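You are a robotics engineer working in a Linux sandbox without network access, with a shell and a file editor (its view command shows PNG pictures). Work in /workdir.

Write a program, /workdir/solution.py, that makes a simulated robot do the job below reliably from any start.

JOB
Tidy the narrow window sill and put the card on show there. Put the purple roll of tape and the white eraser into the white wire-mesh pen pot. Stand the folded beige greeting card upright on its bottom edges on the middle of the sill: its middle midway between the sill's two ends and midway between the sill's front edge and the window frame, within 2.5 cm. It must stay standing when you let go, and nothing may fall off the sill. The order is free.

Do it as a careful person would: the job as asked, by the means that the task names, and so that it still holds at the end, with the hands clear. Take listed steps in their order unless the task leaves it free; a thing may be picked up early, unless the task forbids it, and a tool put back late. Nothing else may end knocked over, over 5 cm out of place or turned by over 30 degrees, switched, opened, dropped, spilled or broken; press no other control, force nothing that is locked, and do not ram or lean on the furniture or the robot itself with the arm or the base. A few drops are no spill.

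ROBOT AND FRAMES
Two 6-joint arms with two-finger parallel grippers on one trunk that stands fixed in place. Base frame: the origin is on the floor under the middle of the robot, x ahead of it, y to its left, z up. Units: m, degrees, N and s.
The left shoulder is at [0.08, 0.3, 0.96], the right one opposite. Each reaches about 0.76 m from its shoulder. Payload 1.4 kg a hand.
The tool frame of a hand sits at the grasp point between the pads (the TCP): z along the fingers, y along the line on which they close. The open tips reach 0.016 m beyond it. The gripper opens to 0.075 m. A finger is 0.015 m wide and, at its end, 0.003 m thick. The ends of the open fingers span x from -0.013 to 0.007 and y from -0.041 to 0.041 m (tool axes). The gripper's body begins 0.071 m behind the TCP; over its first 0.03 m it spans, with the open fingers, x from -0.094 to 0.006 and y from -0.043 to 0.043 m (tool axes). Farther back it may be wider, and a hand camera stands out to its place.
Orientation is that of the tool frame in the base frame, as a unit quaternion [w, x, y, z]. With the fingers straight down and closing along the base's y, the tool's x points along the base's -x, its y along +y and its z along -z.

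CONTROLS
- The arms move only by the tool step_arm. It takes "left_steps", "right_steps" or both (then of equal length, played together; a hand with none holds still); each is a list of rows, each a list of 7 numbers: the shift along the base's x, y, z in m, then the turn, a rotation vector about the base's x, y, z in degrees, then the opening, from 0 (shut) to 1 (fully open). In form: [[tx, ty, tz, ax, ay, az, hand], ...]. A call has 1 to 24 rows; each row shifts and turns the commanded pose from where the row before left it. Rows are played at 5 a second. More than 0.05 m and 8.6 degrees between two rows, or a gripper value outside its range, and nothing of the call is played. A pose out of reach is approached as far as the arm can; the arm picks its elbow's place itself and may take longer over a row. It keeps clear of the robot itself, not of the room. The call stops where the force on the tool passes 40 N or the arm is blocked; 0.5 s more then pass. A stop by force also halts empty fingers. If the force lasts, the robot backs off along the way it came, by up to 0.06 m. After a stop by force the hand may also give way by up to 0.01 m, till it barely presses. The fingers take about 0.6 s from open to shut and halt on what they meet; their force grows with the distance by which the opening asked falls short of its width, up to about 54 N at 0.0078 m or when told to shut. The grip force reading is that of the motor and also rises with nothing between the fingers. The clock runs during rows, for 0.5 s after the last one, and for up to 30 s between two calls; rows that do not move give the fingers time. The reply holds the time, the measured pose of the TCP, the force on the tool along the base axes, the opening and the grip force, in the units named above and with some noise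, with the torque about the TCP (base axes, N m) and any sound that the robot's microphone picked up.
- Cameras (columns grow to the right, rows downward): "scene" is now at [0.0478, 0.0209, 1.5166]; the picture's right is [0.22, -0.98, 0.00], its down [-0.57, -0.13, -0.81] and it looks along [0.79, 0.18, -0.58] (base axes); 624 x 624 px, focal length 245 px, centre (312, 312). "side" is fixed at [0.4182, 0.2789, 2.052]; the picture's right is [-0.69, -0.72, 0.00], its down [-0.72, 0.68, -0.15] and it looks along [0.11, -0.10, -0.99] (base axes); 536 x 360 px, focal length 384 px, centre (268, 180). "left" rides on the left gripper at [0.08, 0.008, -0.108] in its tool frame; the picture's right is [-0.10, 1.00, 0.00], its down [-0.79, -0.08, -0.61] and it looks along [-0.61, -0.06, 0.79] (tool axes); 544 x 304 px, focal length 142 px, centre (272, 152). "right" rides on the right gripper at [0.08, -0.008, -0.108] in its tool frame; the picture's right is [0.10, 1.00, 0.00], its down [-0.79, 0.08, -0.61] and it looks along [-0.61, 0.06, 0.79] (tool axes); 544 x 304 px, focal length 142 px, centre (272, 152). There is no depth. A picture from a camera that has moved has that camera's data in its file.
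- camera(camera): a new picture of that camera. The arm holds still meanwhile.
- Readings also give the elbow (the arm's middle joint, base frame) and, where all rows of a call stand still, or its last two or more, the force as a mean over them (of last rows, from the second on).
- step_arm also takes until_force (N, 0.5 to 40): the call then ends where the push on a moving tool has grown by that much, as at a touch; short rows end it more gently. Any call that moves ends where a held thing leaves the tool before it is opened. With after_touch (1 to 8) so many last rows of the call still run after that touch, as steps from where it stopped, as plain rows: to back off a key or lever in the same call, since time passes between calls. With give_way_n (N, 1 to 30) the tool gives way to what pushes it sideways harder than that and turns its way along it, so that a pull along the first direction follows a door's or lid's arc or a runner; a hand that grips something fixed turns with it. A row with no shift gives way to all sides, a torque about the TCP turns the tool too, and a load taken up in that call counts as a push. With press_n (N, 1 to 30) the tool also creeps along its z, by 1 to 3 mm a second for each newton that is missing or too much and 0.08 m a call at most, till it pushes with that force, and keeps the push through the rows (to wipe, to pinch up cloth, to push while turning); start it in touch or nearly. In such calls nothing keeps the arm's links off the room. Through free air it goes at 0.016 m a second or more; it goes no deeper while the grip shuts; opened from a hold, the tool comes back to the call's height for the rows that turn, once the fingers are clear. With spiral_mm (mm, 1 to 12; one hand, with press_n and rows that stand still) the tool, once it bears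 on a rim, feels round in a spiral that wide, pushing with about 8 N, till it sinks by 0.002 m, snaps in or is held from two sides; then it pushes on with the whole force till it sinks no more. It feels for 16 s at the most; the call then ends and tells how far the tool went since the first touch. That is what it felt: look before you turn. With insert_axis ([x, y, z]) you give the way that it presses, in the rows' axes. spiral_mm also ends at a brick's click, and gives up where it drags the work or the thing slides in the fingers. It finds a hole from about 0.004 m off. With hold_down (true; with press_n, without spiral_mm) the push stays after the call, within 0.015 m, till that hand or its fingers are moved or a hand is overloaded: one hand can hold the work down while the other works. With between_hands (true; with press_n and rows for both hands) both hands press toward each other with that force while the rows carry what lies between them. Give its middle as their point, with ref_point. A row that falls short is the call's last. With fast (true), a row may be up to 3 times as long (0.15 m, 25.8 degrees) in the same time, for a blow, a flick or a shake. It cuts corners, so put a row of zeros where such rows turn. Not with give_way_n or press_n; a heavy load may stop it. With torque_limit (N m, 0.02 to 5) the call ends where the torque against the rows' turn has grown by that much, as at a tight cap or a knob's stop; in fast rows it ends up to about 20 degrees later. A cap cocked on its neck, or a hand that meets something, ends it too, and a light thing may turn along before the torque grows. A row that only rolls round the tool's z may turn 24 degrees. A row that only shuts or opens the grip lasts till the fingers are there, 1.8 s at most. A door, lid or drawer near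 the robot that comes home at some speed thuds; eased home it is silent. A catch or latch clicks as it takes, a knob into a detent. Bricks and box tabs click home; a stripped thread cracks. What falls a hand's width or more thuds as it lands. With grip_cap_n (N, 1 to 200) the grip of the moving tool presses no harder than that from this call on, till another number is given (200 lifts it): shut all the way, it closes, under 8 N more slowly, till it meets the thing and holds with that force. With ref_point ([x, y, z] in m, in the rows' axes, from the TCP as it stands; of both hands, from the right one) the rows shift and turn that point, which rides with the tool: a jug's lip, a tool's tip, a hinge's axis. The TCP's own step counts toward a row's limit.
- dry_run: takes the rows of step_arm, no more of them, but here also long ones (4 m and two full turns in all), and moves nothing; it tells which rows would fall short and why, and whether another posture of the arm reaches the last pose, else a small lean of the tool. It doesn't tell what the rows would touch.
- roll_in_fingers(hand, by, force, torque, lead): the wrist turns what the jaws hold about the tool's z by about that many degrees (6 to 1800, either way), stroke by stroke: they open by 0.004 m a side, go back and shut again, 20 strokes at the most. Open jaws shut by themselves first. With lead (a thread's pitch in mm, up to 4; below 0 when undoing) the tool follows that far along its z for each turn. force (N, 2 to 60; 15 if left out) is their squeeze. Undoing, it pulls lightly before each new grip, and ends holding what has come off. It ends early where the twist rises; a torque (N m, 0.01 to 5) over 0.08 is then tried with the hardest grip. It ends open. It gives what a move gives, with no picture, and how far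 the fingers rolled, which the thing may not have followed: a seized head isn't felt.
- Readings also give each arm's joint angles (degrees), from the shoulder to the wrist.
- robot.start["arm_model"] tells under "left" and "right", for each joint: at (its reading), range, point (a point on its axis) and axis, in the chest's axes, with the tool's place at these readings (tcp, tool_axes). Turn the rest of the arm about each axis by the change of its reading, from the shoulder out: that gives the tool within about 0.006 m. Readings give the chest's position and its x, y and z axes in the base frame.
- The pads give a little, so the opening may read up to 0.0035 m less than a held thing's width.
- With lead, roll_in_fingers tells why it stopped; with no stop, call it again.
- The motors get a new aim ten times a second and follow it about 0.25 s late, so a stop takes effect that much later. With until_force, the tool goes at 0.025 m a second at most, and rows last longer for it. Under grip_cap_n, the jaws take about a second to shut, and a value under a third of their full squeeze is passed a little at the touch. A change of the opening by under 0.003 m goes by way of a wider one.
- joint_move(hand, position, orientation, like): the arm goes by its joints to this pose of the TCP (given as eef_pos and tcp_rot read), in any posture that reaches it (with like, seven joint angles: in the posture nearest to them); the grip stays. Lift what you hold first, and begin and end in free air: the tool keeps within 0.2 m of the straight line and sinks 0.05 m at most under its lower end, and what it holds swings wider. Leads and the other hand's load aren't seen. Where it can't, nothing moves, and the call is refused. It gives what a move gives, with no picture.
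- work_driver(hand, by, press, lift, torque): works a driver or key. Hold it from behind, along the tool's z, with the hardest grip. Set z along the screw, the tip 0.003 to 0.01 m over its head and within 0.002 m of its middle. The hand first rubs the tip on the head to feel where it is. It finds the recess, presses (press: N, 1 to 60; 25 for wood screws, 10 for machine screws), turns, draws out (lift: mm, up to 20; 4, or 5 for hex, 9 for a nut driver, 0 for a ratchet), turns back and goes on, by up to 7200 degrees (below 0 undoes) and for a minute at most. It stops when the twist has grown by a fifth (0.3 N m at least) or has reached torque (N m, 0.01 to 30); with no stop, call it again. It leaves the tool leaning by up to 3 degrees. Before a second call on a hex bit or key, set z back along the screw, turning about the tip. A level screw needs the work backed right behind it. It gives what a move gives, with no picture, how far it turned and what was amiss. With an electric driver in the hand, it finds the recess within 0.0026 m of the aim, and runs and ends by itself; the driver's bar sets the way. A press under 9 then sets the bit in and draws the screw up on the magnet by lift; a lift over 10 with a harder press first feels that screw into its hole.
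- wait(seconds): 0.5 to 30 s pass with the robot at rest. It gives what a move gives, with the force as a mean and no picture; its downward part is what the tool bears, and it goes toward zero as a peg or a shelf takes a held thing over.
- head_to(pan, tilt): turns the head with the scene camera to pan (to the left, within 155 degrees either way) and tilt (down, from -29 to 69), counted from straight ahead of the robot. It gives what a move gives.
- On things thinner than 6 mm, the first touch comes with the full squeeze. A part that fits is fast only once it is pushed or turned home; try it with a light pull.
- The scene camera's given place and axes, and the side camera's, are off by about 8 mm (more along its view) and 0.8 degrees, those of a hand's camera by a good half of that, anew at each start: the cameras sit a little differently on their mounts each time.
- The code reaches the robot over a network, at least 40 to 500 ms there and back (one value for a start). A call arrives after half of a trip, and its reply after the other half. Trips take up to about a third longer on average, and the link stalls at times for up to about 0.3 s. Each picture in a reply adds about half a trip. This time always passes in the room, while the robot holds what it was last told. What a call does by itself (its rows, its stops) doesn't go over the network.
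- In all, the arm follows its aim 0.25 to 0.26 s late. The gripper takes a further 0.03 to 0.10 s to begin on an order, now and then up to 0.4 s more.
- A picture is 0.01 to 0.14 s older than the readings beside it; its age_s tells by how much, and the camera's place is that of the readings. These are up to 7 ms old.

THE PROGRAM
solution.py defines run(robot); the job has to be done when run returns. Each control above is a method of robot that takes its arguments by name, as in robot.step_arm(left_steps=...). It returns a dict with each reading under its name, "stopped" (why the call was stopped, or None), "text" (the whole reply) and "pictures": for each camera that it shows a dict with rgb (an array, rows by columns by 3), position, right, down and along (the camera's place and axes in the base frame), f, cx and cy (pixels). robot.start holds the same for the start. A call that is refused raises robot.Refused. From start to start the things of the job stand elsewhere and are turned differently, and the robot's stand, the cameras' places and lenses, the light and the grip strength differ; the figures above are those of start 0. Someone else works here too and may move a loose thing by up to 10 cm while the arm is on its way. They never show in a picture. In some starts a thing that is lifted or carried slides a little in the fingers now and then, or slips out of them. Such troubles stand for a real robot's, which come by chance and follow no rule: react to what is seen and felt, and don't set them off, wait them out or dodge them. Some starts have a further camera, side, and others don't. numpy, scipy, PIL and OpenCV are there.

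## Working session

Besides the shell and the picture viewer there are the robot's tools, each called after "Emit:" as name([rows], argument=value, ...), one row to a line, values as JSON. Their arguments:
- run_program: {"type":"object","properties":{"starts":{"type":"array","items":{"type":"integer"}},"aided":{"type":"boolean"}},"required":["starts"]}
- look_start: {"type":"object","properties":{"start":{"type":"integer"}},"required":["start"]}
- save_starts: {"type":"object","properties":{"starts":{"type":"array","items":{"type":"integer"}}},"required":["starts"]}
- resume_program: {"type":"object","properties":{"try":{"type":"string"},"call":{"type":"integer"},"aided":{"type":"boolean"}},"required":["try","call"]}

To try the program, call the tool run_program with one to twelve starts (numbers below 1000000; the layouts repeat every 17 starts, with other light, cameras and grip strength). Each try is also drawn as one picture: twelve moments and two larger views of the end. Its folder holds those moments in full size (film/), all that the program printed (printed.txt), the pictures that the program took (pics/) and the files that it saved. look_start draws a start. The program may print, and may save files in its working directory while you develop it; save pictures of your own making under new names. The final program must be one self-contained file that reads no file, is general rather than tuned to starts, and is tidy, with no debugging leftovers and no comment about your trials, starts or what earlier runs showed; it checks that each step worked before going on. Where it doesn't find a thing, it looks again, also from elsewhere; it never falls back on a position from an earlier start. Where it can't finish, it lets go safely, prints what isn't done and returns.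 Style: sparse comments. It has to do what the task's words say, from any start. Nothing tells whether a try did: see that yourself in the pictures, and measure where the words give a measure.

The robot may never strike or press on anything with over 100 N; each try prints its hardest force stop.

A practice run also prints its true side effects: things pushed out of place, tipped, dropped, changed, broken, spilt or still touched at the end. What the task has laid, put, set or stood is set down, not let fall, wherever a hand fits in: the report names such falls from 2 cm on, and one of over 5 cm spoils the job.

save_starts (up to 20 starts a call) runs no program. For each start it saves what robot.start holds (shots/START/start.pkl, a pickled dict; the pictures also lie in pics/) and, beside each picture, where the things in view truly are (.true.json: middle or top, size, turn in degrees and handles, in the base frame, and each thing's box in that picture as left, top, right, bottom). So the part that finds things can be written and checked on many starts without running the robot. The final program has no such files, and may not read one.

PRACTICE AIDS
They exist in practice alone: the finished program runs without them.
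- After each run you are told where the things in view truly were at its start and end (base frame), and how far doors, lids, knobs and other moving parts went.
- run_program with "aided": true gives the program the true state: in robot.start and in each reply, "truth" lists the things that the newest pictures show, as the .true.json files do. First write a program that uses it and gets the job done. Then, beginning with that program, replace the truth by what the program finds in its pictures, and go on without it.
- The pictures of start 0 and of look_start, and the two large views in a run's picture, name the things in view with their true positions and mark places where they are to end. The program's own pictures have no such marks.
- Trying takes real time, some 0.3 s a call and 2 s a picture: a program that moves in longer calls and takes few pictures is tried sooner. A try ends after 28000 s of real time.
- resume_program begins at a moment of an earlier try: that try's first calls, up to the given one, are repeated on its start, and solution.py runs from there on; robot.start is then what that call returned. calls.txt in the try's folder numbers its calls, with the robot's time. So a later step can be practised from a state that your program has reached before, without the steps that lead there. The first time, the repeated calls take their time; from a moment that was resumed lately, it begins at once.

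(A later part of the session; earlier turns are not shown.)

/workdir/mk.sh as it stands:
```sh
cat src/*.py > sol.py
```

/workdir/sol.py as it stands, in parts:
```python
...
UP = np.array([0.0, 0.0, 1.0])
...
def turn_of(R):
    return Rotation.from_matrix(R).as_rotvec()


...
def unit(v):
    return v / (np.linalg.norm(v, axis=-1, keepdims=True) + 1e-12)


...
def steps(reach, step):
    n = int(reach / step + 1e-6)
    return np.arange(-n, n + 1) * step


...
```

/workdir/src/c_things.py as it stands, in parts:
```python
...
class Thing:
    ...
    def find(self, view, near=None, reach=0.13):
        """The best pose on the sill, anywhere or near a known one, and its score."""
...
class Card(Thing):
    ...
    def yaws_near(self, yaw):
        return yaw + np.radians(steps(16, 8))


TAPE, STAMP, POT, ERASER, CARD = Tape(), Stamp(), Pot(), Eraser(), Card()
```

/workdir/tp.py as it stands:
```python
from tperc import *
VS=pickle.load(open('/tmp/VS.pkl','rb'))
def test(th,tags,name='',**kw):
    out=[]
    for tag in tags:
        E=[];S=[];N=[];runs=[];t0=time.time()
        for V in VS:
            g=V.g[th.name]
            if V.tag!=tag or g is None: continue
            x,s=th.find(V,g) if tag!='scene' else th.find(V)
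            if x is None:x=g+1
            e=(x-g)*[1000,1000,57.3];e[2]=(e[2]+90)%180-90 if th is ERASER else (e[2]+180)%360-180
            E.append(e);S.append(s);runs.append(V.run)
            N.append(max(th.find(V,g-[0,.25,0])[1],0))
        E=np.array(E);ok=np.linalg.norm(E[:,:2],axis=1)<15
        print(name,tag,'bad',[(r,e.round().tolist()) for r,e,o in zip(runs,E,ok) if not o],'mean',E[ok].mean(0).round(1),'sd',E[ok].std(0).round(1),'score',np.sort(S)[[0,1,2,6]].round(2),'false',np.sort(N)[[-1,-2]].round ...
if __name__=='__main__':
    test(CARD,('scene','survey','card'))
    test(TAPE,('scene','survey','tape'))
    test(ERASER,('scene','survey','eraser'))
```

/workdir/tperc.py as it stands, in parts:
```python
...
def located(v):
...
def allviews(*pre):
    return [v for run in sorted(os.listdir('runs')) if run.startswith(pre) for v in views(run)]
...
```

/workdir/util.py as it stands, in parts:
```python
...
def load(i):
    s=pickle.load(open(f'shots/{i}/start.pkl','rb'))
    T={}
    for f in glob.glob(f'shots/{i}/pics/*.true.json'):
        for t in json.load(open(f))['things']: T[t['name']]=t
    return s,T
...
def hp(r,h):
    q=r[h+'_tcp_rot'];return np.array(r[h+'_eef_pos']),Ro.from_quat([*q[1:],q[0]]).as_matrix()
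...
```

View /workdir/v/a.png

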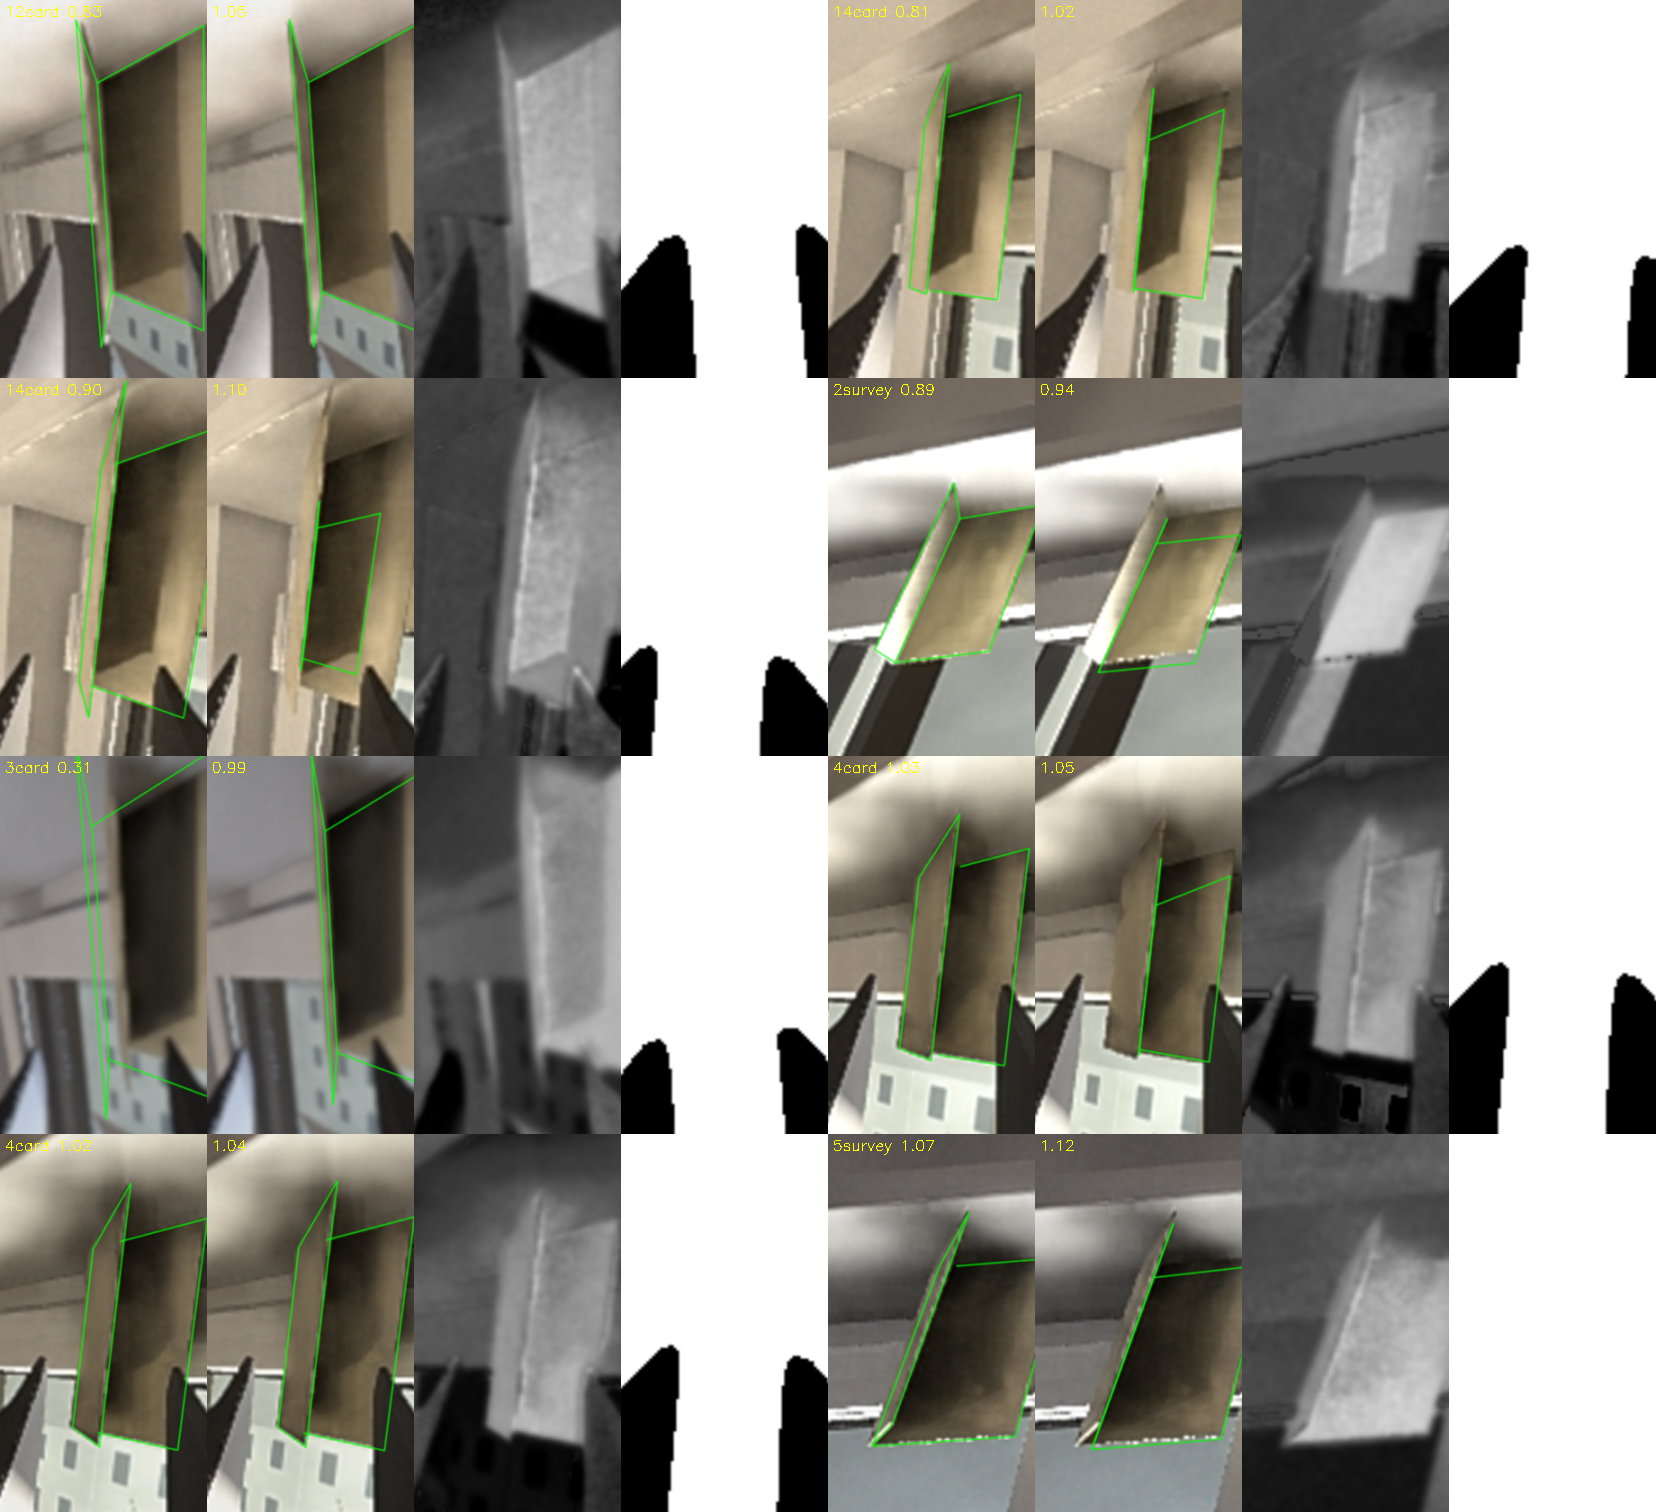

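```bash
cd /workdir && python3 - <<'EOF'
s=open('src/c_things.py').read()
s=s.replace("return yaw + np.radians(steps(16, 8))","return [yaw]")
open('src/c_things.py','w').write(s)
EOF
sh mk.sh; cat > t1.py <<'EOF'
from tp import *
test(CARD,('scene','survey','card'))
for V in VS:
    if V.tag=='card':
        g=V.g['card'];x,s=CARD.find(V,g);e=(x-g)[:2]*1000;u=unit(CARD.front-CARD.fold)[:2]
        print(V.run,'along %.1f across %.1f'%(e@u,e@[u[1],-u[0]]),round(s,2),(np.sqrt(np.diag(V.C))[:3]*1000).round(1),round(V.q,1),((V.p-V.p0)*1000).round(),np.degrees(turn_of(V.R@V.R0.T)).round(1))
EOF
python3 t1.py
```

```text
 scene bad [] mean [-2.   0.5 -0.4] sd [2.3 1.5 0.9] score [0.96 1.03 1.07 1.09] false [0.4 0. ] 9
 survey bad [('14', [69.0, 81.0, 0.0])] mean [-0.2  0.6  0. ] sd [2.5 3.1 0. ] score [0.32 0.89 0.92 1.07] false [0.73 0.7 ] 3
 card bad [] mean [ 1.1 -0.1  0. ] sd [4. 4. 0.] score [0.88 0.9  0.92 1.04] false [0.9 0.9] 3
0 along 0.8 across 3.4 1.15 [0.7 0.7 0.9] 2.8 [ 3. -2. -2.] [1.8 0.9 1.5]
10 along -9.0 across -3.0 1.09 [0.9 0.6 1.2] 2.3 [ -9. -12.   9.] [-0.7 -4.1  0.3]
11 along -2.5 across 2.6 1.14 [0.9 0.5 0.9] 5.2 [ 3. -1.  5.] [-0.4 -3.9 -0.7]
12 along 0.3 across 2.8 1.05 [0.5 0.6 0.8] 3.0 [ 8.  6. -7.] [1.3 3.2 1. ]
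14 along 10.0 across -2.3 0.88 [1.  3.  1.7] 1.9 [-17.  -1.   6.] [-2.3 -0.2  3. ]
14 along -0.3 across 0.1 0.9 [1.5 3.2 1.3] 2.1 [-15.  -4.   7.] [-2.4  0.6  2.6]
15 along 1.5 across 3.3 1.03 [0.7 0.5 0.9] 3.4 [-2. -1. -0.] [-0.3  0.3  1.1]
2 along 0.6 across 1.0 1.1 [0.8 0.9 1.5] 2.6 [11. 11. -2.] [ 3.3 -5.5 -4.7]
2 along -3.0 across -1.9 1.07 [0.8 0.9 1.5] 2.6 [11.  6. -2.] [ 3.2 -5.8 -4.4]
3 along -7.9 across 9.8 0.92 [0.8 0.4 0.7] 2.0 [ 11. -15.  -1.] [-1.4  0.3  1. ]
4 along 0.1 across -0.6 1.04 [0.7 0.9 1.4] 2.4 [ 9. -8. -3.] [-0.9  0.8 -1.2]
4 along 2.0 across -0.8 1.04 [0.7 0.8 1.3] 2.1 [ 7. -7. -4.] [-1.   0.7 -0.7]
5 along 3.5 across -0.4 1.03 [1.1 0.6 1.2] 4.1 [-9. -3.  7.] [-1.  -1.5  1.7]
6 along 1.0 across 1.2 1.13 [0.8 0.6 1.1] 2.2 [-4. -1. -0.] [-1.3  2.2  0.2]
8 along -7.1 across -2.4 1.13 [0.6 0.4 0.9] 3.4 [ 6.  3. -6.] [ 1.1  3.8 -0.6]
```

```bash
cd /workdir && cat > src/d_arm.py <<'EOF'
# ---------------------------------------------------------------- kinematics

UPPER_ARM, FOREARM, FOREARM_BEND = 0.264, 0.2522, 13.8
WRIST_IN_TOOL, WRIST_LINK = np.array([-0.044, 0, -0.167]), 0.074


def posture(root, p, R):
    """Joint places and axes for tool poses, and the reach to spare (m, below 0 out of reach)."""
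    z = R[..., 2]
    wrist = p + R @ WRIST_IN_TOOL
    out = unit((wrist - root) * [1, 1, 0])
    side = np.cross(UP, out)
    link = unit(z - (z * side).sum(-1, keepdims=True) * side)
    shoulder, pitch = root + 0.02 * out, wrist - WRIST_LINK * link
    span = np.linalg.norm(pitch - shoulder, axis=-1)

    def lean(v):
        return np.arctan2((v * out).sum(-1), v[..., 2])

    inner = np.arccos(np.clip((UPPER_ARM ** 2 + span ** 2 - FOREARM ** 2) / (2 * UPPER_ARM * span), -1, 1))
    upper = (lean(pitch - shoulder) - inner)[..., None]
    elbow = shoulder + UPPER_ARM * (np.sin(upper) * out + np.cos(upper) * UP)
    yaw_axis = np.cross(side, link)
    wrist_pitch = (np.degrees(lean(link) - lean(pitch - elbow)) - FOREARM_BEND + 180) % 360 - 180
    wrist_yaw = np.degrees(np.arcsin(np.clip((z * side).sum(-1), -1, 1)))
    roll = np.degrees(np.arccos(np.clip((R[..., 0] * yaw_axis).sum(-1), -1, 1)))
    angles = np.minimum.reduce([88 - np.abs(wrist_pitch), 80 - np.abs(wrist_yaw), 118 - roll])
    spare = np.minimum(UPPER_ARM + FOREARM - span, 0.002 * angles)
    places = np.stack([root + 0 * wrist, shoulder, elbow, pitch, wrist, wrist], -2)
    return places, np.stack([UP + 0 * side, side, side, side, yaw_axis, z], -2), spare


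EOF
sh mk.sh; cat > t2.py <<'EOF'
from tperc import *
import tperc
def Jac(root,p,R,at):
    P,A,_=posture(root,p,R)
    return np.r_[np.c_[np.cross(A,at-P).T,np.eye(3)],np.c_[A.T,np.zeros((3,3))]]
D={}
for v in allviews('004'):
    if v['cam']=='scene':continue
    V=located(v);h=v['cam'];o=np.array(v['T']['window sill']['top']);t,R=hp(v['r'],h);root=np.array([.06,.3 if h=='left' else -.3,.96])
    P,A,sp=posture(root,t,R)
    D.setdefault((v['run'],h),[]).append(dict(tag=v['tag'],J=Jac(root-o,t-o,R,V.p0),Jt=Jac(root-o,t-o,R,t-o),z=np.r_[V.p-V.p0,turn_of(V.R@V.R0.T)],C=V.C,lever=t-o-V.p0,el=P[2]-v['r'][h+'_elbow'],sp=sp))
pickle.dump(D,open('/tmp/D.pkl','wb'))
print(np.abs([d['el'] for L in D.values() for d in L]).max(0))
EOF
python3 t2.py; cat > t3.py <<'EOF'
import pickle,numpy as np
from scipy.optimize import minimize
np.set_printoptions(precision=2,suppress=True,linewidth=170)
D=pickle.load(open('/tmp/D.pkl','rb'))
def run(th,show=False):
    s=np.exp(th);nll=0
    for k,L in D.items():
        x=np.zeros(9);P=np.diag(np.r_[np.radians(s[:6]),[.002]*3]**2)
        for d in L:
            P=P+np.diag(np.r_[np.radians(s[6:12]),[0]*3]**2)
            J=d['J'];Rm=d['C']*s[12]**2+np.diag([s[13]*1e-3]*3+[np.radians(s[14])]*3)**2
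            S=J@P@J.T+Rm;r=d['z']-J@x
            m=r@np.linalg.solve(S,r)
            nll+=7*np.log(1+m/8)+.5*np.linalg.slogdet(S)[1]
            if show:print(k[0][9:],k[1][0],d['tag'][:4],'tcp',(d['z'][:3]+np.cross(d['z'][3:],d['lever']))*1000,'innov tcp',(r[:3]+np.cross(r[3:],d['lever']))*1000,'rot',np.degrees(r[3:]),'m %.1f'%m)
            K=P@J.T@np.linalg.inv(S);x=x+K@r;P=P-K@J@P
    return nll
th=minimize(run,np.log([1,1,1,2.5,2.5,2.5]+[.3]*6+[2,1,.2]),method='L-BFGS-B',bounds=[(-4,3)]*15).x
run(th,True);print(np.exp(th))
EOF
python3 t3.py
```

```text
[0.0011 0.0016 0.001 ]
0 l surv tcp [ 1.47  0.27 -1.98] innov tcp [ 1.47  0.27 -1.98] rot [1.02 1.04 0.63] m 4.8
0 l pot tcp [ 1.06 -4.4  -3.48] innov tcp [-0.04 -4.74  0.8 ] rot [-0.46  0.24 -0.2 ] m 8.9
0 l eras tcp [ 2.47 -2.01 -3.35] innov tcp [2.55 1.25 0.51] rot [ 0.27 -0.05  0.48] m 7.9
0 l tape tcp [ 3.63 -1.37 -5.62] innov tcp [ 2.49 -0.19 -1.67] rot [ 0.78  0.07 -0.68] m 21.1
0 l card tcp [ 6.86 -1.23 -7.29] innov tcp [ 1.78  1.69 -0.26] rot [0.52 0.1  0.52] m 12.7
10 l surv tcp [-2.04  0.81  9.55] innov tcp [-2.04  0.81  9.55] rot [ 1.71 -3.78 -0.95] m 11.8
10 l pot tcp [-5.51  5.38 12.53] innov tcp [-1.8   5.19 -6.06] rot [-0.38 -0.11 -0.1 ] m 17.4
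10 l eras tcp [-3.    5.53 11.01] innov tcp [-1.76  1.86 -0.87] rot [-0.07  0.06  0.15] m 3.1
10 l tape tcp [-2.99 -2.91 12.93] innov tcp [-2.42 -5.34  0.33] rot [ 0.51 -0.11 -0.23] m 20.5
10 l card tcp [-10.64 -10.99  14.73] innov tcp [-6.   -9.42 -1.16] rot [0.59 0.09 0.35] m 58.1
11 l surv tcp [-0.22  1.45  6.39] innov tcp [-0.22  1.45  6.39] rot [ 0.36 -3.18 -1.27] m 11.9
11 l pot tcp [-2.91  2.18  9.5 ] innov tcp [-1.18  0.47 -3.99] rot [-0.01  0.15 -0.33] m 7.6
11 l eras tcp [-2.73 -4.86  7.81] innov tcp [-2.99 -4.69 -0.58] rot [0.32 0.   0.  ] m 12.6
11 l tape tcp [ 1.99 -3.85  5.85] innov tcp [ 4.49 -0.47 -4.23] rot [ 0.33 -0.12 -0.15] m 17.3
11 l card tcp [-0.97 -1.22  9.74] innov tcp [2.14 0.62 1.28] rot [-0.14  0.14  0.33] m 4.5
12 l surv tcp [ 1.3   3.15 -4.57] innov tcp [ 1.3   3.15 -4.57] rot [-0.22  2.49  1.13] m 8.4
12 l pot tcp [  2.32   1.02 -10.79] innov tcp [ 0.4 -2.  -0.7] rot [-0.4   0.32 -0.11] m 4.7
12 l eras tcp [ 2.4   2.9  -8.19] innov tcp [2.47 1.33 0.75] rot [ 0.14 -0.05  0.16] m 4.2
12 l tape tcp [ 5.01  6.5  -9.63] innov tcp [ 3.67  3.05 -0.31] rot [ 0.53  0.12 -0.24] m 15.0
12 l card tcp [ 12.36   6.16 -12.2 ] innov tcp [5.07 1.33 1.34] rot [0.12 0.21 0.35] m 12.0
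14 l surv tcp [-0.38  3.45 -8.5 ] innov tcp [-0.38  3.45 -8.5 ] rot [1.35 3.84 0.89] m 13.6
14 l pot tcp [  4.3    2.79 -14.8 ] innov tcp [ 2.65 -0.68  1.71] rot [0.17 0.18 0.26] m 8.1
14 l eras tcp [  2.18   6.71 -11.81] innov tcp [1.26 0.5  2.97] rot [ 0.22  0.17 -0.25] m 6.2
14 l tape tcp [  4.03   5.9  -16.06] innov tcp [ 1.11 -0.39  0.  ] rot [0.38 0.27 0.08] m 7.2
14 r card tcp [-12.37   4.05  10.31] innov tcp [-12.37   4.05  10.31] rot [-2.3  -0.15  3.03] m 24.1
14 r card tcp [-10.19   0.3   11.01] innov tcp [ 0.51 -3.76 -2.17] rot [-0.19 -0.11  0.24] m 4.9
15 l surv tcp [-0.87 -0.39  3.58] innov tcp [-0.87 -0.39  3.58] rot [-0.51 -0.88  1.5 ] m 1.0
15 l pot tcp [-1.    0.63  4.1 ] innov tcp [ 0.25  1.17 -0.86] rot [-0.35  0.21  0.01] m 3.4
15 l eras tcp [-1.28  1.41  3.25] innov tcp [-1.04  1.62 -0.6 ] rot [ 0.26  0.16 -0.25] m 3.2
15 l tape tcp [-0.68 -1.94  2.47] innov tcp [ 0.41 -2.39 -1.34] rot [ 0.24 -0.06 -0.09] m 4.2
15 l card tcp [-0.19  0.5  -0.06] innov tcp [ 1.82  1.18 -3.27] rot [ 0.45 -0.35  0.24] m 9.4
2 l surv tcp [1.42 0.53 1.15] innov tcp [1.42 0.53 1.15] rot [ 2.15 -0.5  -3.79] m 3.3
2 l pot tcp [0.87 0.53 0.74] innov tcp [ 0.01  0.16 -1.25] rot [-0.08  0.29 -0.25] m 3.3
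2 l eras tcp [ 2.77 -0.99 -1.37] innov tcp [ 2.77 -0.32 -1.88] rot [ 0.42 -0.03 -0.21] m 9.0
2 l tape tcp [ 3.16 -1.16 -1.42] innov tcp [ 1.24 -0.23 -0.85] rot [ 0.14 -0.01 -0.03] m 1.3
2 r card tcp [4.67 2.61 3.59] innov tcp [4.67 2.61 3.59] rot [ 3.3  -5.53 -4.69] m 11.9
2 r card tcp [ 4.64 -2.21  3.2 ] innov tcp [-0.48 -4.69 -0.92] rot [-0.07 -0.19  0.06] m 8.8
3 l surv tcp [-2.7   4.43  6.68] innov tcp [-2.7   4.43  6.68] rot [ 0.47 -1.94  2.91] m 7.5
3 l pot tcp [-4.33  0.23  8.26] innov tcp [-0.84 -4.91 -3.19] rot [-0.46 -0.02 -0.04] m 9.1
3 l eras tcp [-3.07 -3.44  7.56] innov tcp [-1.74 -4.43 -1.57] rot [ 0.28 -0.19  0.1 ] m 12.8
3 l tape tcp [-10.01  -0.17   7.52] innov tcp [-6.23  2.57 -2.41] rot [ 0.59 -0.02  0.36] m 32.3
3 l card tcp [ 13.27 -12.5    1.61] innov tcp [ 21.46 -11.03  -5.7 ] rot [ 0.07 -0.2  -1.77] m 368.8
4 l surv tcp [-0.87 -1.53  5.55] innov tcp [-0.87 -1.53  5.55] rot [ 1.5  -2.07 -2.12] m 6.7
4 l pot tcp [-3.02 -1.17  7.72] innov tcp [-1.54  0.24 -1.06] rot [ 0.24  0.27 -0.15] m 4.1
4 l eras tcp [-2.87 -3.44  5.79] innov tcp [-1.3  -1.01 -3.15] rot [ 0.18 -0.01 -0.18] m 4.2
4 l tape tcp [-4.66 -7.96  6.37] innov tcp [-1.77 -4.52 -1.37] rot [0.26 0.15 0.25] m 17.8
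4 r card tcp [  6.66 -10.03  -3.6 ] innov tcp [  6.66 -10.03  -3.6 ] rot [-0.92  0.84 -1.19] m 11.5
4 r card tcp [ 6.24 -7.84 -3.24] innov tcp [0.53 1.81 0.62] rot [-0.03 -0.05  0.44] m 4.5
5 l surv tcp [-0.99  1.99  6.64] innov tcp [-0.99  1.99  6.64] rot [ 0.12 -3.08  1.8 ] m 10.2
5 l pot tcp [-5.11  2.26 12.02] innov tcp [-2.27 -0.13 -2.25] rot [-0.66  0.06 -0.33] m 11.1
5 l eras tcp [-1.02  0.63  8.74] innov tcp [-1.06 -0.84 -1.52] rot [ 0.27 -0.11  0.46] m 7.8
5 l tape tcp [-4.62 -3.52 10.58] innov tcp [-3.47 -3.8   0.93] rot [ 0.19  0.05 -0.15] m 11.7
5 l card tcp [-7.05 -0.79 10.37] innov tcp [-1.4   0.14  1.34] rot [ 0.26 -0.29  0.41] m 8.7
6 l surv tcp [0.37 1.24 1.11] innov tcp [0.37 1.24 1.11] rot [-2.46 -0.63  1.86] m 7.4
6 l pot tcp [ 1.   -0.73  1.67] innov tcp [ 0.84 -2.44 -1.41] rot [-0.34  0.19 -0.1 ] m 3.2
6 l eras tcp [1.45 0.17 1.44] innov tcp [0.75 1.04 0.19] rot [ 0.11 -0.09  0.08] m 0.9
6 l tape tcp [-1.47 -1.54  1.41] innov tcp [-1.44 -1.71 -0.73] rot [0.34 0.31 0.01] m 7.8
6 l card tcp [-2.37  0.28 -0.02] innov tcp [ 1.01 -0.99 -1.79] rot [0.55 0.21 0.1 ] m 11.0
8 l surv tcp [ 0.69 -2.44 -5.31] innov tcp [ 0.69 -2.44 -5.31] rot [-2.36  2.61  0.21] m 14.1
8 l pot tcp [  4.32  -2.52 -13.71] innov tcp [ 1.52 -0.31 -0.83] rot [-0.29  0.46  0.24] m 6.5
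8 l eras tcp [ 0.84  2.98 -8.7 ] innov tcp [2.11 4.96 2.22] rot [ 0.22 -0.11 -0.26] m 11.5
8 l tape tcp [ 1.3   3.92 -9.79] innov tcp [ 1.36  2.83 -0.81] rot [0.16 0.14 0.01] m 4.1
8 l card tcp [  7.52   1.43 -12.5 ] innov tcp [ 4.24 -3.    0.1 ] rot [0.46 0.2  0.21] m 23.0
[0.41 0.98 0.67 1.59 0.95 2.54 0.11 0.1  0.02 0.11 0.17 0.21 0.64 1.02 0.08]
```

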